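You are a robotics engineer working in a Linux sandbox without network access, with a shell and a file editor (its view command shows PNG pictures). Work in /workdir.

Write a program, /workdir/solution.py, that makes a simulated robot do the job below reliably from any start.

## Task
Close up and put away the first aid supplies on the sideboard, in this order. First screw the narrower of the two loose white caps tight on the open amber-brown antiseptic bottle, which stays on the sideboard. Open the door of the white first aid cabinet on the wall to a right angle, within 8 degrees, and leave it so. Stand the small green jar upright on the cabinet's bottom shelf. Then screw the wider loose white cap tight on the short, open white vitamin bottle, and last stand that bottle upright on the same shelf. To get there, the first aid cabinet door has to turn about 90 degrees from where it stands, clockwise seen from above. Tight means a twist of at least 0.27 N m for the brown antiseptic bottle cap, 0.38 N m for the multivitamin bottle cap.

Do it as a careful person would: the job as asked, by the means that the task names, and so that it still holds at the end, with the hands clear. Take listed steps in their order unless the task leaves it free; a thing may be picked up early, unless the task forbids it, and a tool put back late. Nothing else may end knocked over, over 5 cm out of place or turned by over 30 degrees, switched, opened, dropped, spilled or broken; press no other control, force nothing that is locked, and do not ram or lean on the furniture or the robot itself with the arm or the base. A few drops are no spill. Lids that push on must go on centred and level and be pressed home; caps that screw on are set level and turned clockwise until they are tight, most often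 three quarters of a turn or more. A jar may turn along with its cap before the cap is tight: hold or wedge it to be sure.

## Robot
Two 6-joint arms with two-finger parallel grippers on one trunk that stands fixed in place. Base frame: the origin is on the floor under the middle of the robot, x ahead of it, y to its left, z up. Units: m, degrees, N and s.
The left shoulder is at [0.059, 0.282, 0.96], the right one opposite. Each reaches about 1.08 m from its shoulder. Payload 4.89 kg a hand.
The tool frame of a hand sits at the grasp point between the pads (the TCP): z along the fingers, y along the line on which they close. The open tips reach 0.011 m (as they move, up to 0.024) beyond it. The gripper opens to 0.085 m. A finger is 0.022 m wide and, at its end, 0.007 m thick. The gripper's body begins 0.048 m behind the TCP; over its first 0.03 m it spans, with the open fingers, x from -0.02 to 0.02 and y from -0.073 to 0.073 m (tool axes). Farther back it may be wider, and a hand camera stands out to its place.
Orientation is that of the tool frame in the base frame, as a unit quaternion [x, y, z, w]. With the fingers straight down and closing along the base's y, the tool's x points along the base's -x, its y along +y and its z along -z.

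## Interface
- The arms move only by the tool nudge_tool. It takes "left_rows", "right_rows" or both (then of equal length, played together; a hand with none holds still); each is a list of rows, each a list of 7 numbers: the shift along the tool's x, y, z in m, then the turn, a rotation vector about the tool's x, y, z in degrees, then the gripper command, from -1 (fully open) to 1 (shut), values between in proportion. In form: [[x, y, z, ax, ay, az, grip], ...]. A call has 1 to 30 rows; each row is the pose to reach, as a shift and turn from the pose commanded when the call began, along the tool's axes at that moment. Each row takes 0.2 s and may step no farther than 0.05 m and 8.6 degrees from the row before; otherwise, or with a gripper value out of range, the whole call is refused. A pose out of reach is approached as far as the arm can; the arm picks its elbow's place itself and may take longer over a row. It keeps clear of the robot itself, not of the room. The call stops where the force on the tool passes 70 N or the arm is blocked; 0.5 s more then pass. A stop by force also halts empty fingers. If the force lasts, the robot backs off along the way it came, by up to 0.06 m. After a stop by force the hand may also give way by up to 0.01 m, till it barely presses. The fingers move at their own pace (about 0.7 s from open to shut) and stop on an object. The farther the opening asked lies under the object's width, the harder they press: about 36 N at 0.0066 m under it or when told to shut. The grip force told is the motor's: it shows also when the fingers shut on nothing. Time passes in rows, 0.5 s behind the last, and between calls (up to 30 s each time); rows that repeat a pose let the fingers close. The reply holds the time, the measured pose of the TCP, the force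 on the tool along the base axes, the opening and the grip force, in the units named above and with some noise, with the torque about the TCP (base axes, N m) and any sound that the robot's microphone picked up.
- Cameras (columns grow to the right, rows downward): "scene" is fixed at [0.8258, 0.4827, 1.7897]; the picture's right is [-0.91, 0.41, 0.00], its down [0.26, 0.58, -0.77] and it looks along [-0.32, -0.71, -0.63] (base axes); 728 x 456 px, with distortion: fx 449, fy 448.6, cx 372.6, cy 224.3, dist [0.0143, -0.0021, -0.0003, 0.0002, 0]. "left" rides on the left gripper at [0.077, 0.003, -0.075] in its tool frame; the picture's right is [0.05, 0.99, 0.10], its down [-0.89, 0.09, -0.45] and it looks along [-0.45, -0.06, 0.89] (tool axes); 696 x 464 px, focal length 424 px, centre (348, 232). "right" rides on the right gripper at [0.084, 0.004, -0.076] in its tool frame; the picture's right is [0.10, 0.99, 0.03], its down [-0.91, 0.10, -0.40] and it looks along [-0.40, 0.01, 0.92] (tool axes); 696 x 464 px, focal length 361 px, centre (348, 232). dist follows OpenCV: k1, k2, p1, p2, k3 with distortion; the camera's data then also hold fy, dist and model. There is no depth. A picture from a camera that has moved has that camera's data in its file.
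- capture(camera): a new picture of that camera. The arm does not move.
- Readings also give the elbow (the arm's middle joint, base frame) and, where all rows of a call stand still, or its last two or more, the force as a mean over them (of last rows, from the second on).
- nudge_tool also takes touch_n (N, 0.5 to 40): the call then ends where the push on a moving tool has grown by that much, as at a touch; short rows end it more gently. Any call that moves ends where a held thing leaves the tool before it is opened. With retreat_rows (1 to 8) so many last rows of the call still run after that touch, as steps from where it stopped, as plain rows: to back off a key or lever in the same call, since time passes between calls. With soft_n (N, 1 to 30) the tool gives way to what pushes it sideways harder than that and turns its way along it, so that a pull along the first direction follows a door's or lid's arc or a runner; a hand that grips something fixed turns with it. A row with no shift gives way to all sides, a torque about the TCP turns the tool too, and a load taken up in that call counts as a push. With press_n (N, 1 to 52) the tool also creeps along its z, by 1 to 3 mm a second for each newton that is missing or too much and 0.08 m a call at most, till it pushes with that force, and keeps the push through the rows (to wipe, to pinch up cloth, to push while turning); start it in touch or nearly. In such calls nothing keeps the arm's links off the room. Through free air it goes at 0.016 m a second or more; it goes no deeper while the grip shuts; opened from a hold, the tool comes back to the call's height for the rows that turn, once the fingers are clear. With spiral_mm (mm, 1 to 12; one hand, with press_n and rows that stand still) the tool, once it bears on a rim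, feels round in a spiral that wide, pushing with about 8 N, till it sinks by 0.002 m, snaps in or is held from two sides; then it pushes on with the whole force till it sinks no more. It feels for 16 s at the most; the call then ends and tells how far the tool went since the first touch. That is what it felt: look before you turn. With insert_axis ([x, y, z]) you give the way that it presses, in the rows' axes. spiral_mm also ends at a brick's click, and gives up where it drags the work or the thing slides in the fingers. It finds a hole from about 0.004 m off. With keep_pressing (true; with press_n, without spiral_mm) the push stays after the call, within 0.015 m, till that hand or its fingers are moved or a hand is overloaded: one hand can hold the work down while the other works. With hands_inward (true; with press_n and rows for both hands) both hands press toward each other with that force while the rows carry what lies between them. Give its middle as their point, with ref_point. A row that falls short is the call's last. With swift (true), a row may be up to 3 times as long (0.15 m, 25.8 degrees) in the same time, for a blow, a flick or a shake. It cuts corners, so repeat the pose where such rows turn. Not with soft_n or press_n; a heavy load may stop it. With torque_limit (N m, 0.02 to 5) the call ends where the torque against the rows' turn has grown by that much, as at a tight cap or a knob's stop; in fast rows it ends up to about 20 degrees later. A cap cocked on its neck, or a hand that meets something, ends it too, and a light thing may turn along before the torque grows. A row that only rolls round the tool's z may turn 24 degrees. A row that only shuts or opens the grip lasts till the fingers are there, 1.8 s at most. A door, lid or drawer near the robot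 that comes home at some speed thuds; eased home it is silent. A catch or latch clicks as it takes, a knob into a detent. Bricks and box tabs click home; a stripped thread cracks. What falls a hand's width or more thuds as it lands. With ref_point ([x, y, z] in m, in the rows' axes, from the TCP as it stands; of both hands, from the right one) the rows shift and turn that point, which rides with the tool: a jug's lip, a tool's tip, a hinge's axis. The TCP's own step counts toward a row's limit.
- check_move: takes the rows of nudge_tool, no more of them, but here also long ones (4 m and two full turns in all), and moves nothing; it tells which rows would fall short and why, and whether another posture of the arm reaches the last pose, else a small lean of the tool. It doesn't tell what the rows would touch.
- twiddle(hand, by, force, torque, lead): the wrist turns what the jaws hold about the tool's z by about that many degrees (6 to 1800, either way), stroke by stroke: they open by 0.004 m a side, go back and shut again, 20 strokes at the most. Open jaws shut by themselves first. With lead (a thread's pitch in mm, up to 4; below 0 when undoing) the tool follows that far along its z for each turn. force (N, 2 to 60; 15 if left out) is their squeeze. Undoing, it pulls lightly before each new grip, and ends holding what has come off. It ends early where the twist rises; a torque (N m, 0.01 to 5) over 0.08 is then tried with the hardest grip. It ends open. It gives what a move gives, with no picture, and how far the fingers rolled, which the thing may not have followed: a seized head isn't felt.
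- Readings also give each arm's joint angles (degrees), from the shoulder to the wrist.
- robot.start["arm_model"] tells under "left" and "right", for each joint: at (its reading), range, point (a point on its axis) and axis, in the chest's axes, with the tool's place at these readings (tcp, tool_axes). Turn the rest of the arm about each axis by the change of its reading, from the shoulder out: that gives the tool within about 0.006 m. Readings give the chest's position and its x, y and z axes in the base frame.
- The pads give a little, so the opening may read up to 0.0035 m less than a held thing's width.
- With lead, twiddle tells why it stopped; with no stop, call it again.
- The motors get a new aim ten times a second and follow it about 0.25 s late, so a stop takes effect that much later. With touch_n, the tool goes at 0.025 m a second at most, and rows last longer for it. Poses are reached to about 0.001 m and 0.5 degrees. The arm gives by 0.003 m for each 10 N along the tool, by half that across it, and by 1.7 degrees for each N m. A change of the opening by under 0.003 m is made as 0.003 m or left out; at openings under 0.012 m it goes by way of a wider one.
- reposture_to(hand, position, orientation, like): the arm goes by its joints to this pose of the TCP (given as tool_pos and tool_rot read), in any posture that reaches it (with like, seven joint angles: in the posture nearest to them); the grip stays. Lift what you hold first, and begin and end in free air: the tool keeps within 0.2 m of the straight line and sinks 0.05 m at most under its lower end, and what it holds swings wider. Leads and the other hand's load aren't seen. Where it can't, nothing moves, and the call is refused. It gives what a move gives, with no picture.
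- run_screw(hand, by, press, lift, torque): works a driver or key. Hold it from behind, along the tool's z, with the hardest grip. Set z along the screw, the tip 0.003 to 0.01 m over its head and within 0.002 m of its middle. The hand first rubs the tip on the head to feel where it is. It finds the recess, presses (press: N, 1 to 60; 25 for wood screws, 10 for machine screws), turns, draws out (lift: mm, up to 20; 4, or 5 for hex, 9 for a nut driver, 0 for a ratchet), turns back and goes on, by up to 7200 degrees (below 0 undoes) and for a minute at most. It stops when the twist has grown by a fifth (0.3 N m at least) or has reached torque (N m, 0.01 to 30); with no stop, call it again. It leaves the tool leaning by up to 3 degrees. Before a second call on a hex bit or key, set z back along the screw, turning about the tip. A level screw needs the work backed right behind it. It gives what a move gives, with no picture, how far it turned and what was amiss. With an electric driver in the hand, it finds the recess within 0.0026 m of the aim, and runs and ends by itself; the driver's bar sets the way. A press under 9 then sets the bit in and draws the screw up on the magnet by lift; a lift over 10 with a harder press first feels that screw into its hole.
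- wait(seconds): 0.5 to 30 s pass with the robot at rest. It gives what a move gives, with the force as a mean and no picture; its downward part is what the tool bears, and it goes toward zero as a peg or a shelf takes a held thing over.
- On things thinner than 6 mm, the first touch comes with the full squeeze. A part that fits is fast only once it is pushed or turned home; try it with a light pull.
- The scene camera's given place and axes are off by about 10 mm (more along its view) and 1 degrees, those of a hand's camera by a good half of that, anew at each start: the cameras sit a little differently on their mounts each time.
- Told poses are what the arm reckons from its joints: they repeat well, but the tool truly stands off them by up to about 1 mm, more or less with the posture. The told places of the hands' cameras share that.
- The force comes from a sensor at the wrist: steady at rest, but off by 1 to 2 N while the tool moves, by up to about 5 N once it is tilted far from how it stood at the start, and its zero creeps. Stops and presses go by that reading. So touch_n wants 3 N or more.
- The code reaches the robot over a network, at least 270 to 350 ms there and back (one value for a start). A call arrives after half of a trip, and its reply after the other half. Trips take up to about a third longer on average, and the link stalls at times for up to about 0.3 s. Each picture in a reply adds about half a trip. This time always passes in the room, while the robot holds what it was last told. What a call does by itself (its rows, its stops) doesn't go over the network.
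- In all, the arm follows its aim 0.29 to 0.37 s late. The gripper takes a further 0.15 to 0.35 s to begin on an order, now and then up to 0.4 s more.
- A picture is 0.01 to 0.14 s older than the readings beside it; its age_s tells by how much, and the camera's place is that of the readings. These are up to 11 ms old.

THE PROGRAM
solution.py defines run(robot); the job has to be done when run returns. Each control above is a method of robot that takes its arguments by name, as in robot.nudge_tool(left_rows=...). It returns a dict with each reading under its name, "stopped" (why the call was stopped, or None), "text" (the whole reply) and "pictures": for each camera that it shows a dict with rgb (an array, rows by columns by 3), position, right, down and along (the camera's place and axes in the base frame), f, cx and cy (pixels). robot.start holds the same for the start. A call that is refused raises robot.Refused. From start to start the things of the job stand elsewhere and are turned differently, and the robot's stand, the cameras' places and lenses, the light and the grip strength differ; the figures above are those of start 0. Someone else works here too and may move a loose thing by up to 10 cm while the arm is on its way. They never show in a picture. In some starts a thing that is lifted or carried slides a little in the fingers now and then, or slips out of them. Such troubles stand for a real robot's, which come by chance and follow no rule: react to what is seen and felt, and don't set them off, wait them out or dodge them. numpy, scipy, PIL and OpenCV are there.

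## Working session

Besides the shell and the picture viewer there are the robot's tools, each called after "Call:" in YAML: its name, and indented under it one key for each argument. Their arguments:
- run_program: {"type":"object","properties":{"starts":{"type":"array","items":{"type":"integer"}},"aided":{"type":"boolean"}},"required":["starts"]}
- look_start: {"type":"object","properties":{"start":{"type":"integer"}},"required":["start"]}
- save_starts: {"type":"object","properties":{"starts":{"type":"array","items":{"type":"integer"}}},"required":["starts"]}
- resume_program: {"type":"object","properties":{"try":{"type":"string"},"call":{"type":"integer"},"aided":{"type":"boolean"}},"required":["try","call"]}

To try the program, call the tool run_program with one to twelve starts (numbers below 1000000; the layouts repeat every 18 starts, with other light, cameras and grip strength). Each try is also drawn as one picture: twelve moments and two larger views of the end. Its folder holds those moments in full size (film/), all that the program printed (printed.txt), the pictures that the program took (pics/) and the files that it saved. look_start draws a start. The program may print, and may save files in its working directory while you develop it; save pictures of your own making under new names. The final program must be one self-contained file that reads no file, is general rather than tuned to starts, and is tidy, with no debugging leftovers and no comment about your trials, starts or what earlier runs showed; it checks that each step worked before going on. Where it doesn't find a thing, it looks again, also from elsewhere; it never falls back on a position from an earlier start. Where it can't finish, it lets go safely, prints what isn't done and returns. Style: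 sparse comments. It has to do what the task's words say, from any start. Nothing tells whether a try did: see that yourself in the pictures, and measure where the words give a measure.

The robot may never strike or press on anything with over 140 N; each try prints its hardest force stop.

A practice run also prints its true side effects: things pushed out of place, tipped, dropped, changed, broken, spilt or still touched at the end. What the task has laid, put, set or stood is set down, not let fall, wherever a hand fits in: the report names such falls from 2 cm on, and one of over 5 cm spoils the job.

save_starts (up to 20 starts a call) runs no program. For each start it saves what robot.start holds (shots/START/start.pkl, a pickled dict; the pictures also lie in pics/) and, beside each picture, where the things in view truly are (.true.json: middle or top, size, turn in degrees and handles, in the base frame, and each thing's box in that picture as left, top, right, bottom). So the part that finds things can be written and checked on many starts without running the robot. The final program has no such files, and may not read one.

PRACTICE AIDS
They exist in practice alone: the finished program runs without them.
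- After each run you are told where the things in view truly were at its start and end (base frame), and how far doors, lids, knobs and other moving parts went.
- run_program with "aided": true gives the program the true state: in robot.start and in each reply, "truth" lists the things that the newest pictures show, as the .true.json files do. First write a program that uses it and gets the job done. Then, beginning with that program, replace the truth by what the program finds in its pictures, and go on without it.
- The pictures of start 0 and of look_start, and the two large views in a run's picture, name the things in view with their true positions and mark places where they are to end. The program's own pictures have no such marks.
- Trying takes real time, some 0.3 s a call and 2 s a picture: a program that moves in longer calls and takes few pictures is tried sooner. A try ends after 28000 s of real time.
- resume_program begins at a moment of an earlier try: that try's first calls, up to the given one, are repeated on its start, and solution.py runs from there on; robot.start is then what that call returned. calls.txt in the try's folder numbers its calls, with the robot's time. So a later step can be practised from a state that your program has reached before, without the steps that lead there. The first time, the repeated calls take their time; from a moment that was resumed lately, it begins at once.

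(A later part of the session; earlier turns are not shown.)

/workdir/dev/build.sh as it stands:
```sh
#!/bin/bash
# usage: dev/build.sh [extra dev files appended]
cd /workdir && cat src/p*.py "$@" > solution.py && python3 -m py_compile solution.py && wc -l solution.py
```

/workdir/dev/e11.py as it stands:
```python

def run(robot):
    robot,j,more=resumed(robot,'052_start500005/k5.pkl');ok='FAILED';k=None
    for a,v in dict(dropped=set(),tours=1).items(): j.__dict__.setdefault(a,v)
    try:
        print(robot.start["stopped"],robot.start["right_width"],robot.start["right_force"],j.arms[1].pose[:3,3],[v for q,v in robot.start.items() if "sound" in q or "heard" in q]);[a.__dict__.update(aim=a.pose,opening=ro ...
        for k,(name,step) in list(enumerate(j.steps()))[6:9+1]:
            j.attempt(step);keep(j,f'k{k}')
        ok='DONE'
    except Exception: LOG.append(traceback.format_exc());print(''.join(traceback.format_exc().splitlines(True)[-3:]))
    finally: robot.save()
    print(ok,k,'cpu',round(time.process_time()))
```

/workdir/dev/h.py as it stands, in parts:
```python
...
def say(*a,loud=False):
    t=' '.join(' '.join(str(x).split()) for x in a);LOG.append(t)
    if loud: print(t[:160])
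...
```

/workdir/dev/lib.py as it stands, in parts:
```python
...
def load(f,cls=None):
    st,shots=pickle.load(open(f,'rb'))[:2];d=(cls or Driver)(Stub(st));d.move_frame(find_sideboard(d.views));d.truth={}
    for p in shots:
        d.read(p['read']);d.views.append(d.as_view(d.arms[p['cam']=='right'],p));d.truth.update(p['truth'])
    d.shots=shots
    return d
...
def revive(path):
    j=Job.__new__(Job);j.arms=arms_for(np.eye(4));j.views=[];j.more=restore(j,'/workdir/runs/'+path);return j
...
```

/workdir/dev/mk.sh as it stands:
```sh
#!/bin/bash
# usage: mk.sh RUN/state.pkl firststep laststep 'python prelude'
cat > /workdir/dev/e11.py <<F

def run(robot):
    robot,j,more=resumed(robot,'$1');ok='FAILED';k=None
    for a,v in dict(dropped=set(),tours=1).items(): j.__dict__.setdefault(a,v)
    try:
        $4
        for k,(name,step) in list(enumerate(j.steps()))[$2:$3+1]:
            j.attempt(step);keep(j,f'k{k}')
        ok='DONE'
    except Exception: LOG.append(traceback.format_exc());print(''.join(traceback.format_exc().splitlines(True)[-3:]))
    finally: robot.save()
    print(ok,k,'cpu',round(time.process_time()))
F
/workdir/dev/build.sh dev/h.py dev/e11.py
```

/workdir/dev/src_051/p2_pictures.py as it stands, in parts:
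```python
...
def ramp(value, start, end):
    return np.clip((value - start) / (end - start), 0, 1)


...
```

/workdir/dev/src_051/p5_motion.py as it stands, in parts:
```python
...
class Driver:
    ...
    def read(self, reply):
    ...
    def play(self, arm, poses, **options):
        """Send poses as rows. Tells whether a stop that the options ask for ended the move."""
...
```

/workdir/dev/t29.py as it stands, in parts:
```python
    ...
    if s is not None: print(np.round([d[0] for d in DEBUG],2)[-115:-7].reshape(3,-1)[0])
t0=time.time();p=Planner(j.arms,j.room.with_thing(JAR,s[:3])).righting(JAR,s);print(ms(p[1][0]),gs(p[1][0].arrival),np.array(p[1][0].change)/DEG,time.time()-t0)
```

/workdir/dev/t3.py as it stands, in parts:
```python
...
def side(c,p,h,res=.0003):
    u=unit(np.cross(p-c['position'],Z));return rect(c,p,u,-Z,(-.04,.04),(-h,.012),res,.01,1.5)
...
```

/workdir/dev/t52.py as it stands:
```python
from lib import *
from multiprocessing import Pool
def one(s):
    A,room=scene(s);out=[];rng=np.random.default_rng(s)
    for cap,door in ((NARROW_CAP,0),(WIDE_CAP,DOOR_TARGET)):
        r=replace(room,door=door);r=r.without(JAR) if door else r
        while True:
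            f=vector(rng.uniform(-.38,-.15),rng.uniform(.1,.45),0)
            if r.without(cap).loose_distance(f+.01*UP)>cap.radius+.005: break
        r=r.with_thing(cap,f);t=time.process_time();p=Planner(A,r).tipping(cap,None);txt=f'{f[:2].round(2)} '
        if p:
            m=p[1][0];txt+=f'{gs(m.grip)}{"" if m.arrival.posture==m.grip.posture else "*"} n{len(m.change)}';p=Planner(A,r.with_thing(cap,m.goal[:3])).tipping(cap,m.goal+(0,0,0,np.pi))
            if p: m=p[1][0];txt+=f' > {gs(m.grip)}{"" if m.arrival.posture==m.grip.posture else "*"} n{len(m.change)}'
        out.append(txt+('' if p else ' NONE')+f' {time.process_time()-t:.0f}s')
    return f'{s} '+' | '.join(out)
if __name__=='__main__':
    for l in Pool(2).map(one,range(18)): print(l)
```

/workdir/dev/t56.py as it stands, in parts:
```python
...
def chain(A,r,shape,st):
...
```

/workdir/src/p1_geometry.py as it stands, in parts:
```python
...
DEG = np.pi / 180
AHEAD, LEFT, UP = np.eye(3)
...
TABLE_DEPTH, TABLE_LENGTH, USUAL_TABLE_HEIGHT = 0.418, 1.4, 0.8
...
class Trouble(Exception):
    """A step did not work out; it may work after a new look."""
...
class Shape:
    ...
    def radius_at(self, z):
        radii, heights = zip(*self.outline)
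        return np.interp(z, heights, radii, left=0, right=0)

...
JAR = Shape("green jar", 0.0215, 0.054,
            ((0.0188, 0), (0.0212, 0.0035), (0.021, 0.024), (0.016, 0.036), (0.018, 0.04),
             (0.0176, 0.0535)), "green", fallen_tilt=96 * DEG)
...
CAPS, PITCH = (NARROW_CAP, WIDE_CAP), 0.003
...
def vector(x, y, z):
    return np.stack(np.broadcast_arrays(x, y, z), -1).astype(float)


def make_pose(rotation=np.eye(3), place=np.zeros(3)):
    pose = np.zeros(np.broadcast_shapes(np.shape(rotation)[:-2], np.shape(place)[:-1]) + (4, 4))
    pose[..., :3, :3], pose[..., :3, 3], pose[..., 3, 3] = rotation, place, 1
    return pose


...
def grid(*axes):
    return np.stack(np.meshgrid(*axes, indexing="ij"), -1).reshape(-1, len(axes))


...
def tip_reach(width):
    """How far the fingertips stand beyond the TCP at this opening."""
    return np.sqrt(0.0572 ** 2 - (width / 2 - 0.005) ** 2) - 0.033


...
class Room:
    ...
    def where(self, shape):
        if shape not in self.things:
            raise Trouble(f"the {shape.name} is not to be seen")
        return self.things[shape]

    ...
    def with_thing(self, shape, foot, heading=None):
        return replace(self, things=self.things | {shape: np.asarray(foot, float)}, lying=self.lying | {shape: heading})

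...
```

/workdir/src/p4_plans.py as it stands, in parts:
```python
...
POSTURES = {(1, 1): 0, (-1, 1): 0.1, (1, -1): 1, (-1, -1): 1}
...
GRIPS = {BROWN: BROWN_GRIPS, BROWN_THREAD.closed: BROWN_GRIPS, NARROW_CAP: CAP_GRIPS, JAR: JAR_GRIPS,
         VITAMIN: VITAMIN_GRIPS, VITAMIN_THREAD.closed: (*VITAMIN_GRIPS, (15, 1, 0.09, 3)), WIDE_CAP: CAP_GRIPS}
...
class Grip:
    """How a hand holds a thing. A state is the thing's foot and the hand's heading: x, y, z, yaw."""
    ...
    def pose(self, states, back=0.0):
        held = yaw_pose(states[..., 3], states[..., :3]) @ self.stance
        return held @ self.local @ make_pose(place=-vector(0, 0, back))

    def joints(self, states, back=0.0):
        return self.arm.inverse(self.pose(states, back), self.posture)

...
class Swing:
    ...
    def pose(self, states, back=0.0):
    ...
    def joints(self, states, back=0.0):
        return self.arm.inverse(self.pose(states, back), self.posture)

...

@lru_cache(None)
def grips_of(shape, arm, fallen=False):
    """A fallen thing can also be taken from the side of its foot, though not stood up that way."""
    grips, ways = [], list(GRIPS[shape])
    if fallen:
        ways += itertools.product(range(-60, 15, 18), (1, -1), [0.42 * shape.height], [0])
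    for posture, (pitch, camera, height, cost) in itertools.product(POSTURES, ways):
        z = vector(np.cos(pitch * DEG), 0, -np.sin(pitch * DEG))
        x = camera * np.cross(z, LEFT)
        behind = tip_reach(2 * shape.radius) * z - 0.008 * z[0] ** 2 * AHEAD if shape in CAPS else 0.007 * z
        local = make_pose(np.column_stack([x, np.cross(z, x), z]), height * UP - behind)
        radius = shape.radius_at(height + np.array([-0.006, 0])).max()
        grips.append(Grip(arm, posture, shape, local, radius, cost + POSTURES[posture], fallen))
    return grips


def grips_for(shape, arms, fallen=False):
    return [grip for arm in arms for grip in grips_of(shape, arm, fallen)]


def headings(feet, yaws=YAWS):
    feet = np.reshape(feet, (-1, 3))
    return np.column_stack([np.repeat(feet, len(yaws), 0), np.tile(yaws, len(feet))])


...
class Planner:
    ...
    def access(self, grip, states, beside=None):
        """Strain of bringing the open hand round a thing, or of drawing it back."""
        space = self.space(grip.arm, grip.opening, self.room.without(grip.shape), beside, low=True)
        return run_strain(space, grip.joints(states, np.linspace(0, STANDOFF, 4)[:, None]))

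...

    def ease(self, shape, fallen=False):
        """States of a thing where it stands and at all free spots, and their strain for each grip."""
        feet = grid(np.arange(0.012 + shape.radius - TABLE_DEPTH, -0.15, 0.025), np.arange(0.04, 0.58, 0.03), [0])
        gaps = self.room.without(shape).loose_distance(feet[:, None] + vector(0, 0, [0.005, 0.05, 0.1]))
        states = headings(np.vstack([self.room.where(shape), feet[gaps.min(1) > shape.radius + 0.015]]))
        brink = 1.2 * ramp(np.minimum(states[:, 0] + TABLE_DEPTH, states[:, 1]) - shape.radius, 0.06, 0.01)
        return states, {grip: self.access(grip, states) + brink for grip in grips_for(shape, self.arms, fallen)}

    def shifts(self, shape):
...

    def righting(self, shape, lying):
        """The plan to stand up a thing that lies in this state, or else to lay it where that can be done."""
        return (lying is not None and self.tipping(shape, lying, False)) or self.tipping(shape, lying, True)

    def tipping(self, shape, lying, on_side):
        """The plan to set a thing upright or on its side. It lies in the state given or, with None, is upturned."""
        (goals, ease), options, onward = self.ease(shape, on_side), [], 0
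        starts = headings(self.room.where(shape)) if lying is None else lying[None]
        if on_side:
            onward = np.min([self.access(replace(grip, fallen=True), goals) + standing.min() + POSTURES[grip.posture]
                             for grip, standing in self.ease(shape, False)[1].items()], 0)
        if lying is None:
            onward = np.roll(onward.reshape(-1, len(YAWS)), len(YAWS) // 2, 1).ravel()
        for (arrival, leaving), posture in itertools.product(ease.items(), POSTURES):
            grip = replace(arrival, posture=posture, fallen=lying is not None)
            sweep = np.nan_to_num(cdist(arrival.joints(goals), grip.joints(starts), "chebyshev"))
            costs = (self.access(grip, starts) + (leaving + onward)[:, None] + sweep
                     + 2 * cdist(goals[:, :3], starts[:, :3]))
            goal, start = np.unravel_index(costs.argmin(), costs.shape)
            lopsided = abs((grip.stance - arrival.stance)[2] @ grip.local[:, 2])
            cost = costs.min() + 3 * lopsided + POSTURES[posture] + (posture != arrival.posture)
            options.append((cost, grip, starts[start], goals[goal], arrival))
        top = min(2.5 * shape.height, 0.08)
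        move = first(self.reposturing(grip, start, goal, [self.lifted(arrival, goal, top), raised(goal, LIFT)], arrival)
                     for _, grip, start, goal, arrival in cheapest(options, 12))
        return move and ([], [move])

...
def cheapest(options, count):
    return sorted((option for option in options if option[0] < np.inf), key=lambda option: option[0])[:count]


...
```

Call:
resume_program:
  try: "053_start500005"
  call: 175
  aided: true

```text
start 500005: the program ran to its end; ended at 681 s after 19 calls; force stops 0; side effects: balm jar tipped; balm jar is still touched; picture: runs/054_start500005/film.png
truly, at the start (base frame, m): brown antiseptic bottle middle [0.873, -0.108, 0.872], turned 160.0 degrees; first aid cabinet door middle [0.874, -0.007, 1.355], turned to 0.0 degrees (shut 0.0, open 105.0); green balm jar middle [0.714, 0.15, 0.831], turned 96.0 degrees; multivitamin bottle middle [0.645, 0.087, 0.854], turned -95.0 degrees
truly, at the end (base frame, m): brown antiseptic bottle middle [0.874, -0.108, 0.872], turned 161.0 degrees; first aid cabinet door middle [0.697, 0.183, 1.355], turned to 92.4 degrees (shut 0.0, open 105.0); green balm jar middle [0.721, 0.164, 0.908], turned 27.0 degrees; multivitamin bottle middle [0.645, 0.087, 0.854], turned -95.0 degrees; balm jar lid middle [0.734, 0.147, 0.904], turned 27.0 degrees; teaspoon middle [0.691, 0.261, 0.813], turned -143.0 degrees; surface cleaner bottle middle [0.945, 0.18, 0.918], turned -168.0 degrees; tumbler middle [0.836, 0.322, 0.852], turned -51.0 degrees; multivitamin bottle cap middle [0.685, -0.051, 0.815], turned 91.0 degrees; surface cleaner bottle trigger middle [0.975, 0.187, 0.986], turned to -0.0 degrees (shut 0.0, open 20.0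); water bottle middle [0.942, 0.308, 0.912], turned -60.0 degrees; lid middle [0.94, -0.001, 0.935], turned -137.0 degrees; medicine bottle middle [0.94, -0.001, 0.874], turned -137.0 degrees; lid middle [0.942, 0.308, 1.016], turned -60.0 degrees; brown antiseptic bottle cap middle [0.874, -0.108, 0.933], turned -20.0 degrees; tumbler middle [0.771, 0.445, 0.852], turned -132.0 degrees
truly, parts that move: first aid cabinet door turns from 0 (shut) to 105 (open) degrees: 0 at the start, 0 to 92.4 on the way, 92.4 at the end; surface cleaner bottle trigger turns from 0 (shut) to 20 (open) degrees: -0 at the start, -0 to -0 on the way, -0 at the end; kitchen scale tare button slides from 0 (shut) to 2 (open) mm: -0 at the start, -0 to -0 on the way, -0 at the end; top sideboard drawer slides from 0 (shut) to 308 (open) mm: 0 at the start, 0 to 0 on the way, 0 at the end
open [-4.7 -1.6 10.4] 96 0.0568 0.1 0.028 
67 [-4.7  0.6 11.5] 95 0.0412 96.4 0.028 
68 [-5.9 -0.  11.5] 97 0.0412 96.9 0.107 
3 [-6.   0.2 11.2] 98 0.0412 96.7 0.112 
3 [-5.6  0.3 11. ] 99 0.0412 96.7 0.119 
6 [-5.3 -0.5 11.2] 97 0.0412 96.4 0.133 
10 [-5.2 -0.4 11.2] 81 0.0412 96.6 0.158 
22 [-6.4  0.2 11.8] 97 0.0412 96.7 0.109 
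22 [-7.   0.2 10.7] 84 0.0412 96.4 0.158 
22 [-6.2  0.1 10.9] 100 0.0412 96.9 0.109
```

```bash
cd /workdir && python3 - <<'P'
def sub(f,a,b):
    s=open(f).read();assert s.count(a)==1,(f,a,s.count(a));open(f,'w').write(s.replace(a,b))
f='src/p4_plans.py'
s=open(f).read()
a=s.index('@lru_cache(None)\ndef grips_of');b=s.index('def headings(')
s=s[:a]+'''@lru_cache(None)
def grips_of(shape, arm, pinching=False):
    """The usual grips or, for a thing on its side, pinches with the fingertips at any slant."""
    grips, pinches = [], grid(range(-60, 61, 12), (1, -1), (0.22 * shape.height, 0.45 * shape.height), [0])
    for posture, (pitch, camera, height, cost) in itertools.product(POSTURES, pinches if pinching else GRIPS[shape]):
        z = vector(np.cos(pitch * DEG), 0, -np.sin(pitch * DEG))
        x = camera * np.cross(z, LEFT)
        by_tips = pinching or shape in CAPS
        behind = tip_reach(2 * shape.radius) * z - 0.008 * z[0] ** 2 * AHEAD if by_tips else 0.007 * z
        local = make_pose(np.column_stack([x, np.cross(z, x), z]), height * UP - behind)
        radius = shape.radius_at(height + np.array([-0.006, 0])).max()
        grips.append(Grip(arm, posture, shape, local, radius, cost + POSTURES[posture]))
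    return grips


def grips_for(shape, arms, pinching=False):
    return [grip for arm in arms for grip in grips_of(shape, arm, pinching)]


'''+s[b:]
a=s.index('    def righting(');b=s.index('        top = min(2.5')
s=s[:a]+'''    def righting(self, shape, lying):
        """The plan to stand up a thing that lies in this state, or else to lay it where that can be done."""
        return (lying is not None and self.tipping(shape, lying, False)) or self.tipping(shape, lying, True)

    def tipping(self, shape, lying, on_side):
        """The plan to set a thing upright or on its side. It lies in the state given or, with None, is upturned."""
        (goals, onward), fallen, options = self.spots(shape), lying is not None, []
        starts = lying[None] if fallen else headings(self.room.where(shape))
        if on_side:
            next_starts = goals if fallen else goals + (0, 0, 0, np.pi)
            onward += np.min([self.access(replace(grip, fallen=True), next_starts) + POSTURES[grip.posture]
                              + standing.min() for grip, standing in self.ease(shape)[1].items()], 0)
        grips = [replace(grip, fallen=fallen) for grip in grips_for(shape, self.arms, fallen and on_side)]
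        takings = {grip: self.access(grip, starts) + POSTURES[grip.posture] for grip in grips}
        easiest = cheapest([(taking.min(), grip) for grip, taking in takings.items()], 30)
        for (_, grip), posture in itertools.product(easiest, POSTURES):
            arrival = replace(grip, posture=posture, fallen=on_side)
            sweep = np.nan_to_num(cdist(arrival.joints(goals), grip.joints(starts), "chebyshev"))
            costs = (takings[grip] + (self.access(arrival, goals) + onward)[:, None] + sweep
                     + 2 * cdist(goals[:, :3], starts[:, :3]))
            goal, start = np.unravel_index(costs.argmin(), costs.shape)
            lopsided = abs((grip.stance - arrival.stance)[2] @ grip.local[:, 2])
            cost = costs.min() + 3 * lopsided + (posture != grip.posture)
            options.append((cost, grip, starts[start], goals[goal], arrival))
'''+s[b:]
open(f,'w').write(s)
sub(f,'''    def ease(self, shape, fallen=False):
        """States of a thing where it stands and at all free spots, and their strain for each grip."""
''','''    def spots(self, shape):
        """States of a thing where it stands and at all free spots, with a cost for those near the edge."""
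''')
sub(f,'''        brink = 1.2 * ramp(np.minimum(states[:, 0] + TABLE_DEPTH, states[:, 1]) - shape.radius, 0.06, 0.01)
        return states, {grip: self.access(grip, states) + brink for grip in grips_for(shape, self.arms, fallen)}
''','''        return states, 1.2 * ramp(np.minimum(states[:, 0] + TABLE_DEPTH, states[:, 1]) - shape.radius, 0.06, 0.01)

    def ease(self, shape):
        """The states at a thing's spots, and their strain for each grip."""
        states, brink = self.spots(shape)
        return states, {grip: self.access(grip, states) + brink for grip in grips_for(shape, self.arms)}
''')
s=open('dev/t52.py').read().replace('.tipping(','.righting(').replace('r.with_thing(cap,m.goal[:3])','r.with_thing(cap,m.goal[:3],m.goal[3]+np.pi)');open('dev/t52.py','w').write(s)
P
cd dev && cat > t59.py <<'E'
from t56 import *
j=revive('053_start500005/end.pkl');t=time.time()
print(chain(j.arms,j.room,JAR,np.array([-.3434,.4309,0,.8727])),time.time()-t)
print(chain(j.arms,j.room,JAR,np.array([-.2998,.4061,0,-.6283])),time.time()-t)
E
OMP_NUM_THREADS=1 python3 t59.py; OMP_NUM_THREADS=1 OPENBLAS_NUM_THREADS=1 timeout 480 python3 t52.py | sed 's/(1, 1)//g'
```

```text
r(1, 1) p-24- > r(1, 1) p30+ 11.451230525970459
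l(1, 1) p-36- > r(1, 1) p37- 31.329755306243896
0 [-0.23  0.19] r p45+ n6 > r p45+ n4 18s | [-0.19  0.42] r p45- n5 > l p45+ n4 26s
1 [-0.26  0.43] r p80- n4 > r p45- n5 16s | [-0.31  0.25] l p45+ n5 > r p45+ n3 21s
2 [-0.19  0.13] r p45+ n4 > r p45+ n6 20s | [-0.32  0.33] r p45+ n6 > r p45+ n5 23s
3 [-0.2  0.3] l p45- n5 > r p45+ n4 25s | [-0.27  0.16] r p45+ n4 > r p45+ n4 21s
4 [-0.16  0.13] r p45+ n5 > r p45+ n6 22s | [-0.24  0.23] l p45- n3 > r p45- n5 23s
5 [-0.19  0.38] l p45+ n5 > r p45+ n5 22s | [-0.26  0.2 ] r p45+ n4 > r p45+ n5 28s
6 [-0.26  0.22] l p45- n7 > l p45+ n5 22s | [-0.3   0.23]  NONE 8s
7 [-0.24  0.41] r p80- n7 > r p45- n5 13s | [-0.31  0.41] r p45+ n5 > r p55- n5 22s
8 [-0.18  0.24] l p45- n4 > r(-1, 1) p45- n5 19s | [-0.28  0.23] l p45- n6 > r p45+ n3 23s
9 [-0.18  0.2 ] l p45+ n5 > r p45+ n5 20s | [-0.24  0.37] r p45+ n3 > l p45+ n6 24s
10 [-0.16  0.17] l p45+ n6 > l p55- n6 14s | [-0.26  0.15] r p45+ n4 > l p45- n5 12s
11 [-0.35  0.27] r p45+ n5 > l p45+ n4 27s | [-0.24  0.11] r p45+ n4 > r p45+ n4 25s
12 [-0.23  0.14] r p45+ n4 > r p45+ n4 19s | [-0.38  0.29] l p45+ n5 > r p55- n4 20s
13 [-0.19  0.19] r p45+ n4 > r p45+ n7 18s | [-0.36  0.43] r p45- n5 > r p45+ n5 16s
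14 [-0.19  0.23] r p45+ n5 > r p45+ n5 20s | [-0.22  0.4 ] l p45+ n6 > r p45+ n5 30s
15 [-0.22  0.39] r p45- n5 > r p45+ n4 19s | [-0.25  0.15] r p45+ n4 > r p45+ n6 22s
16 [-0.25  0.25] r p45+ n4 > r p45- n6 23s | [-0.36  0.22] l p45+ n6 > r p45+ n5 26s
17 [-0.19  0.16] r p45+ n6 > r p45+ n5 23s | [-0.25  0.23] r p45- n5 > r p45+ n4 25s
```

```bash
cd /workdir && dev/mk.sh 052_start500005/k5.pkl 6 9 '[a.__dict__.update(aim=a.pose,opening=round(a.width,3)) for a in j.arms];j.dropped.add(JAR);j.attempt(j.recover);keep(j,"rec")'
```

```text
2241 solution.py
```

Call:
resume_program:
  try: "053_start500005"
  call: 178

```text
start 500005: the program ran to its end; ended at 1067 s after 116 calls; force stops 0; side effects: balm jar tipped; balm jar was dropped, not set down; picture: runs/055_start500005/film.png
truly, at the start (base frame, m): brown antiseptic bottle middle [0.873, -0.108, 0.872], turned 160.0 degrees; first aid cabinet door middle [0.874, -0.007, 1.355], turned to 0.0 degrees (shut 0.0, open 105.0); green balm jar middle [0.714, 0.15, 0.831], turned 96.0 degrees; multivitamin bottle middle [0.645, 0.087, 0.854], turned -95.0 degrees
truly, at the end (base frame, m): brown antiseptic bottle middle [0.874, -0.108, 0.872], turned 161.0 degrees; first aid cabinet door middle [0.697, 0.183, 1.355], turned to 92.4 degrees (shut 0.0, open 105.0); bottom first aid cabinet shelf top [0.947, -0.01, 1.138], turned -93.0 degrees; multivitamin bottle middle [0.645, 0.082, 0.854], turned -92.0 degrees; multivitamin bottle cap middle [0.685, -0.051, 0.815], turned 91.0 degrees
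truly, parts that move: first aid cabinet door turns from 0 (shut) to 105 (open) degrees: 0 at the start, 0 to 92.4 on the way, 92.4 at the end; surface cleaner bottle trigger turns from 0 (shut) to 20 (open) degrees: -0 at the start, -0 to -0 on the way, -0 at the end; kitchen scale tare button slides from 0 (shut) to 2 (open) mm: -0 at the start, -0 to -0 on the way, -0 at the end; light switch rocker turns from -7 (shut) to 7 (open) degrees: 7 at the start, 7 to 7 on the way, 7 at the end
# 1 nudge_tool {'heard': 'thud, thud'}
TROUBLE # 24 the green jar is not to be seen
TROUBLE # 49 the green jar is not to be seen
TROUBLE # 71 the green jar is not to be seen
TROUBLE # 94 the green jar is not to be seen
TROUBLE # 116 the green jar is not to be seen
  File "solution.py", line 310, in where
    raise Trouble(f"the {shape.name} is not to be seen")
<run_path>.Trouble: the green jar is not to be seen

FAILED 6 cpu 39
```

```bash
cd /workdir && grep -v "^held\|^pull\|^kept\|^things\|^angle" runs/055_start500005/log.txt | sed 's/err .*//' | cut -c1-170 | head -50
```

```text
# 1 nudge_tool {'heard': 'thud, thud'}
fallen []
TROUBLE # 24 the green jar is not to be seen
fallen []
TROUBLE # 49 the green jar is not to be seen
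fallen []
TROUBLE # 71 the green jar is not to be seen
fallen []
TROUBLE # 94 the green jar is not to be seen
fallen []
TROUBLE # 116 the green jar is not to be seen
Traceback (most recent call last):
  File "solution.py", line 2237, in run
    j.attempt(step);keep(j,f'k{k}')
    ~~~~~~~~~^^^^^^
  File "solution.py", line 1774, in attempt
    return step()
  File "solution.py", line 1764, in <lambda>
    ("putting the green jar away", lambda: self.shelve(JAR, VITAMIN_THREAD.closed)),
                                           ~~~~~~~~~~~^^^^^^^^^^^^^^^^^^^^^^^^^^^^
  File "solution.py", line 2144, in shelve
    self.transfer(*self.plan(Planner.shelving, shape, later))
                   ~~~~~~~~~^^^^^^^^^^^^^^^^^^^^^^^^^^^^^^^^
  File "solution.py", line 1982, in plan
    plan = first(step(Planner(self.arms, self.room), *details) for _ in range(3))
  File "solution.py", line 1488, in first
    return next(filter(None, results), None)
  File "solution.py", line 1982, in <genexpr>
    plan = first(step(Planner(self.arms, self.room), *details) for _ in range(3))
                 ~~~~^^^^^^^^^^^^^^^^^^^^^^^^^^^^^^^^^^^^^^^^^
  File "solution.py", line 1358, in shelving
    (starts, takings), (goals, ease) = self.takings(shape, mover), self.shelf_ease(shape)
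                                       ~~~~~~~~~~~~^^^^^^^^^^^^^^
  File "solution.py", line 1288, in takings
    states, ease = self.ease(shape)
                   ~~~~~~~~~^^^^^^^
  File "solution.py", line 1275, in ease
    states, brink = self.spots(shape)
                    ~~~~~~~~~~^^^^^^^
  File "solution.py", line 1270, in spots
    states = headings(np.vstack([self.room.where(shape), feet[gaps.min(1) > shape.radius + 0.015]]))
                                 ~~~~~~~~~~~~~~~^^^^^^^
  File "solution.py", line 310, in where
    raise Trouble(f"the {shape.name} is not to be seen")
<run_path>.Trouble: the green jar is not to be seen
```

Call:
resume_program:
  try: "053_start500005"
  call: 181

```text
start 500005: the program ran to its end; ended at 1076 s after 115 calls; force stops 0; side effects: balm jar tipped; balm jar was dropped, not set down; picture: runs/056_start500005/film.png
truly, at the start (base frame, m): brown antiseptic bottle middle [0.873, -0.108, 0.872], turned 160.0 degrees; first aid cabinet door middle [0.874, -0.007, 1.355], turned to 0.0 degrees (shut 0.0, open 105.0); green balm jar middle [0.714, 0.15, 0.831], turned 96.0 degrees; multivitamin bottle middle [0.645, 0.087, 0.854], turned -95.0 degrees
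truly, at the end (base frame, m): brown antiseptic bottle middle [0.874, -0.108, 0.872], turned 161.0 degrees; first aid cabinet door middle [0.697, 0.183, 1.355], turned to 92.4 degrees (shut 0.0, open 105.0); multivitamin bottle middle [0.645, 0.078, 0.854], turned -85.0 degrees; multivitamin bottle cap middle [0.685, -0.051, 0.815], turned 91.0 degrees; white tablet middle [0.634, 0.075, 0.812], turned 84.0 degrees; white tablet middle [0.634, 0.087, 0.812], turned 88.0 degrees; white tablet middle [0.644, 0.081, 0.812], turned 88.0 degrees; white tablet middle [0.645, 0.091, 0.812], turned 87.0 degrees; brown antiseptic bottle cap middle [0.874, -0.108, 0.933], turned -20.0 degrees
truly, parts that move: first aid cabinet door turns from 0 (shut) to 105 (open) degrees: 0 at the start, 0 to 92.4 on the way, 92.4 at the end; surface cleaner bottle trigger turns from 0 (shut) to 20 (open) degrees: -0 at the start, -0 to -0 on the way, -0 at the end; kitchen scale tare button slides from 0 (shut) to 2 (open) mm: -0 at the start, -0 to -0 on the way, -0 at the end; top sideboard drawer slides from 0 (shut) to 308 (open) mm: 0 at the start, 0 to 0 on the way, 0 at the end
TROUBLE # 23 the green jar is not to be seen
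TROUBLE # 46 the green jar is not to be seen
TROUBLE # 69 the green jar is not to be seen
TROUBLE # 92 the green jar is not to be seen
TROUBLE # 115 the green jar is not to be seen
  File "solution.py", line 310, in where
    raise Trouble(f"the {shape.name} is not to be seen")
<run_path>.Trouble: the green jar is not to be seen

FAILED 6 cpu 46
```

```bash
cd /workdir && grep -v "^held\|^pull\|^kept\|^things\|^angle\|^  " runs/056_start500005/log.txt | sed 's/err .*//' | cut -c1-170 | head -50
```

```text
fallen []
TROUBLE # 23 the green jar is not to be seen
fallen []
TROUBLE # 46 the green jar is not to be seen
fallen []
TROUBLE # 69 the green jar is not to be seen
fallen []
TROUBLE # 92 the green jar is not to be seen
fallen []
TROUBLE # 115 the green jar is not to be seen
Traceback (most recent call last):
<run_path>.Trouble: the green jar is not to be seen
```

```bash
cd /workdir && python3 -c "
import pickle
for r in ('053','055','056'):
    s=pickle.load(open(f'runs/{r}_start500005/shots.pkl','rb'))[0];print(r,s['clock'],s['stopped'],s['right_width'],s['right_finger_force'],s['right_tool_pos'],s.get('heard'))
R=pickle.load(open('runs/053_start500005/rec.pkl','rb'))
for n in (69,72): o=R[n][2];print('orig',n+109,o['clock'],o['right_width'],o['right_tool_pos'])
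"
```

```text
053 381.9 stopped in row 6 (right hand): the held thing left the tool; the commanded pose is now the measured one 0.0288 0.1 [0.7951, 0.0903, 0.9927] None
055 657.8 None 0.0412 97.1 [0.67, 0.1644, 0.9637] None
056 663.1 None 0.0572 0.1 [0.6944, 0.1222, 1.0144] thud, thud
orig 178 654.3 0.0288 [0.7164, 0.1597, 0.9259]
orig 181 659.6 0.0568 [0.737, 0.1303, 0.9854]
```

Call:
resume_program:
  try: "051_start500005"
  call: 109

```text
start 500005: the program ran to its end; ended at 1043 s after 172 calls; force stops 0; side effects: none; picture: runs/057_start500005/film.png
truly, at the start (base frame, m): brown antiseptic bottle middle [0.873, -0.108, 0.872], turned 160.0 degrees; first aid cabinet door middle [0.874, -0.007, 1.355], turned to 0.0 degrees (shut 0.0, open 105.0); green balm jar middle [0.714, 0.15, 0.831], turned 96.0 degrees; multivitamin bottle middle [0.645, 0.087, 0.854], turned -95.0 degrees
truly, at the end (base frame, m): brown antiseptic bottle middle [0.874, -0.108, 0.872], turned 161.0 degrees; first aid cabinet door middle [0.697, 0.183, 1.355], turned to 92.4 degrees (shut 0.0, open 105.0); green balm jar middle [0.912, -0.121, 1.163], turned -97.0 degrees; multivitamin bottle middle [0.919, -0.031, 1.186], turned -85.0 degrees
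truly, parts that move: first aid cabinet door turns from 0 (shut) to 105 (open) degrees: 0 at the start, 0 to 92.4 on the way, 92.4 at the end; surface cleaner bottle trigger turns from 0 (shut) to 20 (open) degrees: -0 at the start, -0 to -0 on the way, -0 at the end; kitchen scale tare button slides from 0 (shut) to 2 (open) mm: -0 at the start, -0 to -0 on the way, -0 at the end; top sideboard drawer slides from 0 (shut) to 308 (open) mm: 0 at the start, 0 to 0 on the way, 0 at the end; right sideboard door turns from 0 (shut) to 108 (open) degrees: 0 at the start, 0 to 0 on the way, 0 at the end
DONE 9 cpu 115
```

```bash
cd /workdir && grep -v "^held\|^pull\|^kept\|^things\|^angle\|^  " runs/057_start500005/log.txt | sed 's/err .*//' | cut -c1-170 | head -40
```

```text
fallen [array([-0.3 , 0.4063, 0. , -0.6283])]
plan l(1, 1) p-36+ lean96 y-36>-50 [-0.3 0.41] d0.00
sight #28 green jar agr 0.72 wood 0.00 off [-20.1 15.2 24.2] 
lower [ 0.3 -0.1 -0.3]
sight #37 green jar agr 0.68 wood 0.00 off [-15.6 18.6 24.1] 
fallen [array([-0.2991, 0.405 , 0. , -0.8727])]
plan r(1, 1) p21+ lean99 y-50>140 [-0.33 0.1 ] d0.31
sight #63 green jar agr 0.75 wood 0.00 off [-14.8 18.7 24. ] 
lower [ 0.2 -0. 0.7]
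sight #74 green jar agr 0.79 wood 0.00 off [-1.6 1.6 0. ] 
fallen []
plan r(1, 1) p21+ y-10>-18 [-0.09 0.14] d0.24
sight #102 green jar agr 0.78 wood 0.05 off [-1.2 -0.1 0. ] 
lower [-0.3 -0.6 -0.2]
sight #112 green jar agr 0.82 wood 0.00 off [0.4 0.1 0. ] 
plan l(-1, 1) p8+ y0>0 [-0.3 0.31] d0.07 | r(1, 1) p90- y-40>-40 [-0.3 0.31] d0.12 | r(1, 1) p90- y60>-60 [-0.3 0.31] d0.00
sight #117 vitamin bottle agr 0.87 wood 0.02 off [-2. 0.3 0. ] 
lower [ 0.4 -0.1 -0. ]
sight #126 wide cap agr 0.87 wood 0.00 off [-0.8 0.3 0. ] 
sight #131 vitamin bottle agr 0.56 wood 0.83 off [ 1.5 -1.3 0. ] 
sight #131 wide cap agr 0.77 wood 0.83 off [ 0.2 -0.6 -1.8] 
touch [ 1.4 -0.8 1.3]
sight #137 wide cap agr 0.65 wood 0.00 off [-0. -0.5 0. ] 
tight 272 0.0823 0.88
plan r(1, 1) p28- y-10>0 [-0.09 0.23] d0.23
sight #160 vitamin bottle agr 0.70 wood 0.00 off [ 1.9 -1.9 0.4] 
lower [-0.4 -0.3 0.6]
sight #170 vitamin bottle agr 0.68 wood 0.00 off [-5.3 -0.2 -0.8] 
```

View /workdir/runs/057_start500005/film.png

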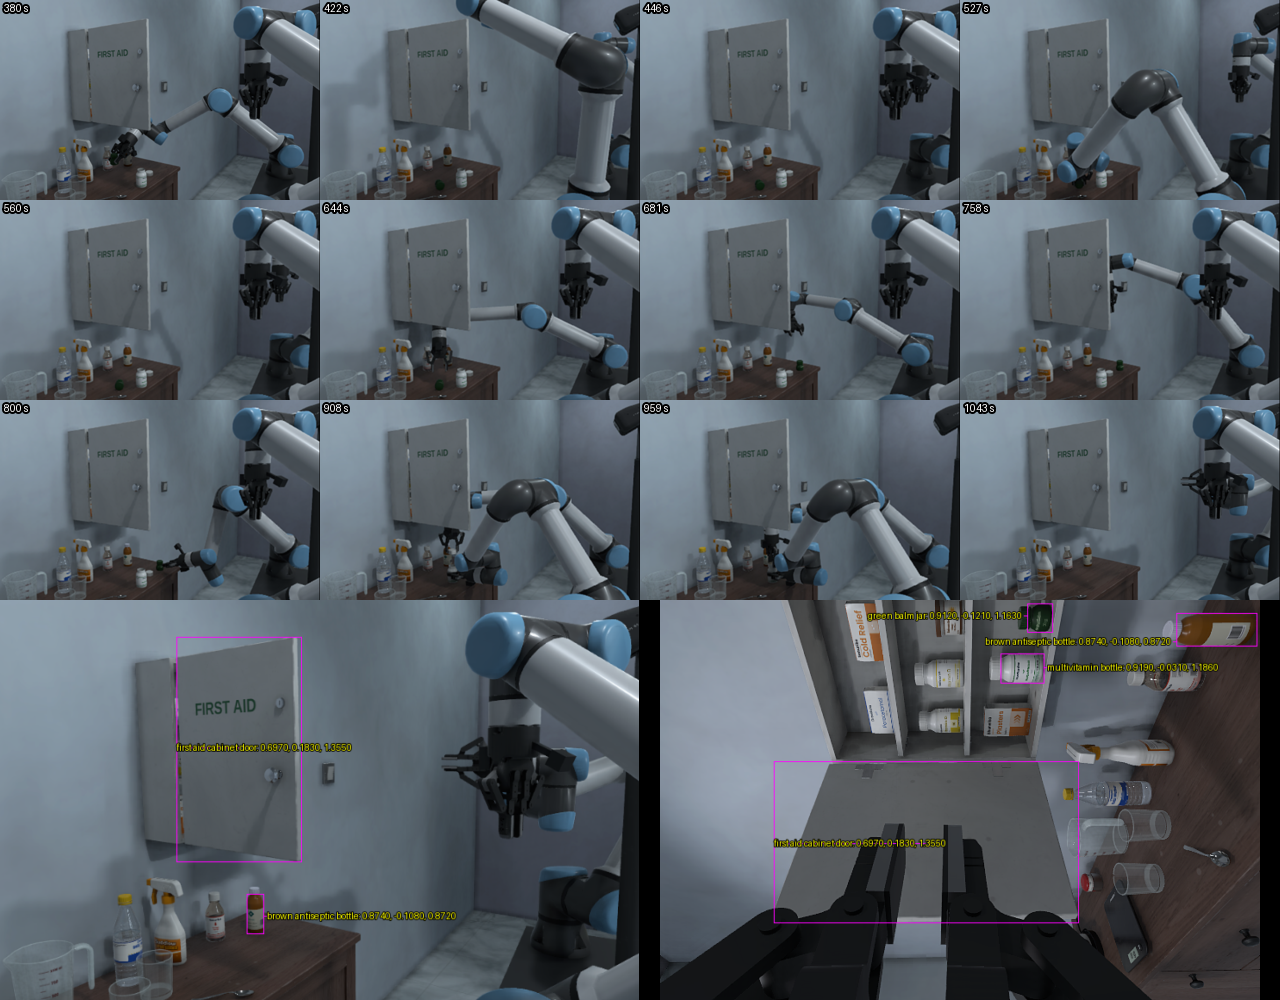

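```bash
cd /workdir/dev && (OMP_NUM_THREADS=1 OPENBLAS_NUM_THREADS=1 nohup python3 t56.py 'range(18)' > /tmp/t56d.out 2>&1 &) ; sleep 10; for i in $(seq 56); do tail -1 /tmp/t56d.out | grep -q '^\[\|Error' && break; sleep 10; done; grep "NONE\|LOOP\|^\[\|Error" /tmp/t56d.out | sed 's/(1,1)//g'; wc -l /tmp/t56d.out
```

```text
6 [-0.25 0.23] -47 NONE 15s | [-0.21 0.23] 65 NONE 18s | [-0.37 0.47] 118 l p3+ 22s
10 [-0.15 0.18] 118 NONE 13s | [-0.34 0.29] -131 r p36- 1s | [-0.21 0.42] -27 l p-12- > l p3+ 20s
15 [-0.21 0.41] -56 NONE 18s | [-0.36 0.32] -127 r p36- 6s | [-0.2  0.23] -15 l p-48- > r p3+ 23s
[3, 1, 0]
19 /tmp/t56d.out
```

```bash
cd /workdir && cat >> dev/h.py <<'E'
def let_go_at(j,*whens):
    "test only: let go of the load once at each of these conditions on the tool's place"
    whens=list(whens);play=j.play
    def dropping(arm,poses,**o):
        poses=np.array(poses);hit=[k for k,p in enumerate(poses) if whens and whens[0](*p[:3,3],arm.width)]
        if not(hit and len(poses)>1 and arm.width>arm.opening+.006 and j.robot.last[arm.name+'_finger_force']>20): return play(arm,poses,**o)
        whens.pop(0);play(arm,poses[:hit[0]+1],**o);was=arm.opening
        for arm.opening in (arm.width+.008,was): play(arm,[arm.aim])
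        say('LET GO',j.robot.n,arm.pose[:3,3].round(3),loud=True)
        if o: return True
        raise Trouble('the held thing left the tool')
    j.play=dropping
E
for d in runs/047_start*; do echo $d $(grep "kept k[57] " $d/log.txt | awk '{print $2,$4}'); done
dev/mk.sh 047_start434/k5.pkl 6 9 'let_go_at(j,lambda x,y,z,w:w<.046 and z>.3 and x>-.108,lambda x,y,z,w:w>.048 and z>.17)'
```

```text
runs/047_start432 k5 121 k7 198
runs/047_start434 k5 202 k7 261
runs/047_start435 k5 87 k7 145
runs/047_start436 k5 136 k7 209
runs/047_start437 k5 90 k7 148
runs/047_start438 k5 133 k7 205
runs/047_start439 k5 121 k7 207
runs/047_start440 k5 91 k7 151
runs/047_start442 k5 131 k7 213
runs/047_start445 k5 92 k7 150
2253 solution.py
```

```bash
cd /workdir && dev/mk.sh 047_start435/k5.pkl 6 9 'let_go_at(j,lambda x,y,z,w:w<.046 and z>.3 and x>-.112,lambda x,y,z,w:w>.048 and z>.17)'
```

```text
2253 solution.py
```

Call:
resume_program:
  try: "047_start435"
  call: 87

```text
start 435: the program ran to its end; ended at 402 s after 18 calls; force stops 0; side effects: none; picture: runs/058_start435/film.png
truly, at the start (base frame, m): brown antiseptic bottle middle [0.84, 0.097, 0.871], turned -32.0 degrees; first aid cabinet door middle [0.851, 0.089, 1.355], turned to 0.0 degrees (shut 0.0, open 105.0); green balm jar middle [0.666, 0.225, 0.83], turned 99.0 degrees; multivitamin bottle middle [0.624, 0.066, 0.853], turned 93.0 degrees
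truly, at the end (base frame, m): brown antiseptic bottle middle [0.84, 0.097, 0.871], turned -30.0 degrees; first aid cabinet door middle [0.643, 0.244, 1.355], turned to 92.2 degrees (shut 0.0, open 105.0); green balm jar middle [0.657, 0.229, 0.83], turned -153.0 degrees; bottom first aid cabinet shelf top [0.924, 0.099, 1.137], turned -83.0 degrees; multivitamin bottle middle [0.624, 0.066, 0.853], turned 93.0 degrees; balm jar lid middle [0.657, 0.229, 0.852], turned -153.0 degrees; teaspoon middle [0.599, 0.338, 0.812], turned -70.0 degrees; tumbler middle [0.777, 0.395, 0.851], turned -93.0 degrees; tumbler middle [0.669, 0.486, 0.851], turned -133.0 degrees; multivitamin bottle cap middle [0.672, 0.0, 0.814], turned 83.0 degrees; brown antiseptic bottle cap middle [0.84, 0.097, 0.932], turned -21.0 degrees; surface cleaner bottle middle [0.9, 0.282, 0.918], turned -131.0 degrees; surface cleaner bottle trigger middle [0.92, 0.305, 0.985], turned to -0.0 degrees (shut 0.0, open 20.0); lid middle [0.914, 0.122, 0.935], turned -132.0 degrees; medicine bottle middle [0.914, 0.122, 0.873], turned -132.0 degrees; water bottle middle [0.886, 0.423, 0.912], turned -32.0 degrees
truly, parts that move: first aid cabinet door turns from 0 (shut) to 105 (open) degrees: 0 at the start, 0 to 92.2 on the way, 92.2 at the end; kitchen scale tare button slides from 0 (shut) to 2 (open) mm: -0 at the start, -0 to -0 on the way, -0 at the end; surface cleaner bottle trigger turns from 0 (shut) to 20 (open) degrees: -0 at the start, -0 to -0 on the way, -0 at the end
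LET GO 11 [-0.111 0.254 0.386]
TROUBLE # 18 the green jar has met the cabinet
    with open(name+'.pkl','wb') as f: P(f).dump(dict(room=room,arms=[dict(a.__dict__) for a in job.arms],job={k:v for k,v in job.__dict__.items() if k not in('robot','arms','views','room')},more=more))
                                      ~~~~~~~~~^^^^^^^^^^^^^^^^^^^^^^^^^^^^^^^^^^^^^^^^^^^^^^^^^^^^^^^^^^^^^^^^^^^^^^^^^^^^^^^^^^^^^^^^^^^^^^^^^^^^^^^^^^^^^^^^^^^^^^^^^^^^^^^^^^^^^^^^^^^^^^^^^^^^^^^^^^
AttributeError: Can't get local object 'let_go_at.<locals>.dropping'

FAILED 6 cpu 11
```

```bash
cd /workdir && grep -v "^held\|^pull\|^kept\|^things\|^angle\|^  \|^lower\|^touch" runs/058_*/log.txt | sed 's/err .*//' | cut -c1-150 | head -40
```

```text
plan r(1, 1) p37- y-20>0 [-0.09 0.25] d0.26
sight #3 green jar agr 0.73 wood 0.00 off [ 2.8 -0.9 -0.7] 
LET GO 11 [-0.111 0.254 0.386]
TROUBLE # 18 the green jar has met the cabinet
Traceback (most recent call last):
<run_path>.Trouble: the green jar has met the cabinet

During handling of the above exception, another exception occurred:

Traceback (most recent call last):
AttributeError: Can't get local object 'let_go_at.<locals>.dropping'
```

```bash
cd /workdir && sed -i "s/if k not in('robot','arms','views','room')/if k not in('robot','arms','views','room','play')/; s/for arm.opening in (arm.width+.008,was)/for arm.opening in (arm.width+.010,)/" dev/h.py && sed -i 's/splitlines(True)\[-3:\]/splitlines(True)[-1:]/' dev/mk.sh && dev/mk.sh 047_start435/k5.pkl 6 9 'let_go_at(j,lambda x,y,z,w:w<.046 and z>.3 and x>-.112,lambda x,y,z,w:w>.048 and z>.17)'
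```

```text
2253 solution.py
```

Call:
resume_program:
  try: "047_start435"
  call: 87

```text
start 435: the program ran to its end; ended at 676 s after 98 calls; force stops 0; side effects: none; picture: runs/059_start435/film.png
truly, at the start (base frame, m): brown antiseptic bottle middle [0.84, 0.097, 0.871], turned -32.0 degrees; first aid cabinet door middle [0.851, 0.089, 1.355], turned to 0.0 degrees (shut 0.0, open 105.0); green balm jar middle [0.666, 0.225, 0.83], turned 99.0 degrees; multivitamin bottle middle [0.624, 0.066, 0.853], turned 93.0 degrees
truly, at the end (base frame, m): brown antiseptic bottle middle [0.84, 0.097, 0.871], turned -30.0 degrees; first aid cabinet door middle [0.643, 0.244, 1.355], turned to 92.2 degrees (shut 0.0, open 105.0); green balm jar middle [0.879, 0.107, 1.162], turned 133.0 degrees; bottom first aid cabinet shelf top [0.924, 0.099, 1.137], turned -83.0 degrees; multivitamin bottle middle [0.909, 0.012, 1.185], turned 101.0 degrees
truly, parts that move: first aid cabinet door turns from 0 (shut) to 105 (open) degrees: 0 at the start, 0 to 92.2 on the way, 92.2 at the end; surface cleaner bottle trigger turns from 0 (shut) to 20 (open) degrees: -0 at the start, -0 to -0 on the way, -0 at the end; kitchen scale tare button slides from 0 (shut) to 2 (open) mm: -0 at the start, -0 to -0 on the way, -0 at the end; right sideboard door turns from 0 (shut) to 108 (open) degrees: 0 at the start, 0 to 0 on the way, 0 at the end
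LET GO 10 [-0.112 0.254 0.386]
TROUBLE # 13 the green jar has met the cabinet
DONE 9 cpu 47
```

```bash
cd /workdir && grep -v "^held\|^pull\|^kept\|^things\|^angle\|^  \|^lower\|^touch" runs/059_*/log.txt | sed 's/err .*//' | cut -c1-150 | head -40
```

```text
plan r(1, 1) p37- y-20>0 [-0.09 0.25] d0.26
sight #3 green jar agr 0.74 wood 0.00 off [ 3.6 -1.8 -0.8] 
LET GO 10 [-0.112 0.254 0.386]
TROUBLE # 13 the green jar has met the cabinet
fallen []
sight #37 green jar agr 0.69 wood 0.02 off [ 1. 7.5 -2.5] 
plan l(-1, 1) p8+ y-60>-60 [-0.37 0.25] d0.00 | r(1, 1) p90- y-20>-20 [-0.37 0.25] d0.08 | r(1, 1) p90- y0>-120 [-0.37 0.25] d0.00
sight #42 vitamin bottle agr 0.88 wood 0.04 off [-1.4 0.7 0. ] 
sight #47 wide cap agr 0.87 wood 0.07 off [0.3 0.8 0. ] 
sight #52 vitamin bottle agr 0.53 wood 0.83 off [ 3.1 -1.3 0. ] 
sight #52 wide cap agr 0.77 wood 0.83 off [0.2 0.5 0.9] 
spiral [ 1.5 -2.2 0.1]
sight #59 wide cap agr 0.65 wood 0.13 off [0.4 0.5 0. ] 
tight 272 0.0829 0.94
plan r(1, 1) p28- y-10>6 [-0.09 0.16] d0.29
sight #86 vitamin bottle agr 0.71 wood 0.00 off [0.3 1.2 0.9] 
sight #96 vitamin bottle agr 0.69 wood 0.00 off [-1.9 -0.1 -1.2] 
```

```bash
cd /workdir && grep held runs/059_*/log.txt | tail -2; dev/mk.sh 047_start437/k7.pkl 8 9 'let_go_at(j,lambda x,y,z,w:z>.17)'
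```

```text
held # 88 0.0473
held # 90 0.0473
2253 solution.py
```

Call:
resume_program:
  try: "047_start437"
  call: 148

```text
start 437: the program ran to its end; ended at 992 s after 110 calls; force stops 0; side effects: pill bottle tipped; tablet tipped; tablet tipped; tablet tipped; tablet tipped; tablet tipped; picture: runs/060_start437/film.png
truly, at the start (base frame, m): brown antiseptic bottle middle [0.88, -0.17, 0.859], turned 68.0 degrees; first aid cabinet door middle [0.804, -0.007, 1.343], turned to 0.0 degrees (shut 0.0, open 105.0); green balm jar middle [0.681, 0.118, 0.818], turned 105.0 degrees; multivitamin bottle middle [0.567, -0.084, 0.841], turned 14.0 degrees
truly, at the end (base frame, m): brown antiseptic bottle middle [0.882, -0.169, 0.859], turned 67.0 degrees; first aid cabinet door middle [0.612, 0.167, 1.343], turned to 92.0 degrees (shut 0.0, open 105.0); green balm jar middle [0.852, -0.094, 1.15], turned 106.0 degrees; bottom first aid cabinet shelf top [0.877, -0.005, 1.126], turned -89.0 degrees
truly, parts that move: first aid cabinet door turns from 0 (shut) to 105 (open) degrees: 0 at the start, 0 to 92 on the way, 92 at the end; kitchen scale tare button slides from 0 (shut) to 2 (open) mm: -0 at the start, -0 to -0 on the way, -0 at the end; surface cleaner bottle trigger turns from 0 (shut) to 20 (open) degrees: -0 at the start, -0 to -0 on the way, -0 at the end; top sideboard drawer slides from 0 (shut) to 308 (open) mm: 0 at the start, 0 to 0 on the way, 0 at the end; right sideboard door turns from 0 (shut) to 108 (open) degrees: 0 at the start, 0 to 0 on the way, 0 at the end
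# 12 nudge_tool {'heard': 'thud, thud'}
LET GO 12 [-0.369 0.183 0.172]
# 13 wait {'heard': 'thud, thud, thud'}
TROUBLE # 15 the held thing left the tool
TROUBLE # 40 the vitamin bottle is not to be seen
TROUBLE # 63 the vitamin bottle is not to be seen
TROUBLE # 86 the vitamin bottle is not to be seen
TROUBLE # 110 the vitamin bottle is not to be seen
<run_path>.Trouble: the vitamin bottle is not to be seen

FAILED 8 cpu 120
```

```bash
cd /workdir && grep -v "^held\|^pull\|^kept\|^things\|^angle\|^  \|^lower\|^touch" runs/060_*/log.txt | sed 's/err .*//' | cut -c1-150 | head -40
```

```text
plan r(1, 1) p28- y-10>0 [-0.09 0.25] d0.30
sight #7 vitamin bottle agr 0.69 wood 0.00 off [-1.4 -0.5 0.8] 
# 12 nudge_tool {'heard': 'thud, thud'}
LET GO 12 [-0.369 0.183 0.172]
# 13 wait {'heard': 'thud, thud, thud'}
TROUBLE # 15 the held thing left the tool
fallen []
TROUBLE # 40 the vitamin bottle is not to be seen
fallen []
TROUBLE # 63 the vitamin bottle is not to be seen
fallen []
TROUBLE # 86 the vitamin bottle is not to be seen
fallen []
TROUBLE # 110 the vitamin bottle is not to be seen
Traceback (most recent call last):
<run_path>.Trouble: the vitamin bottle is not to be seen
```

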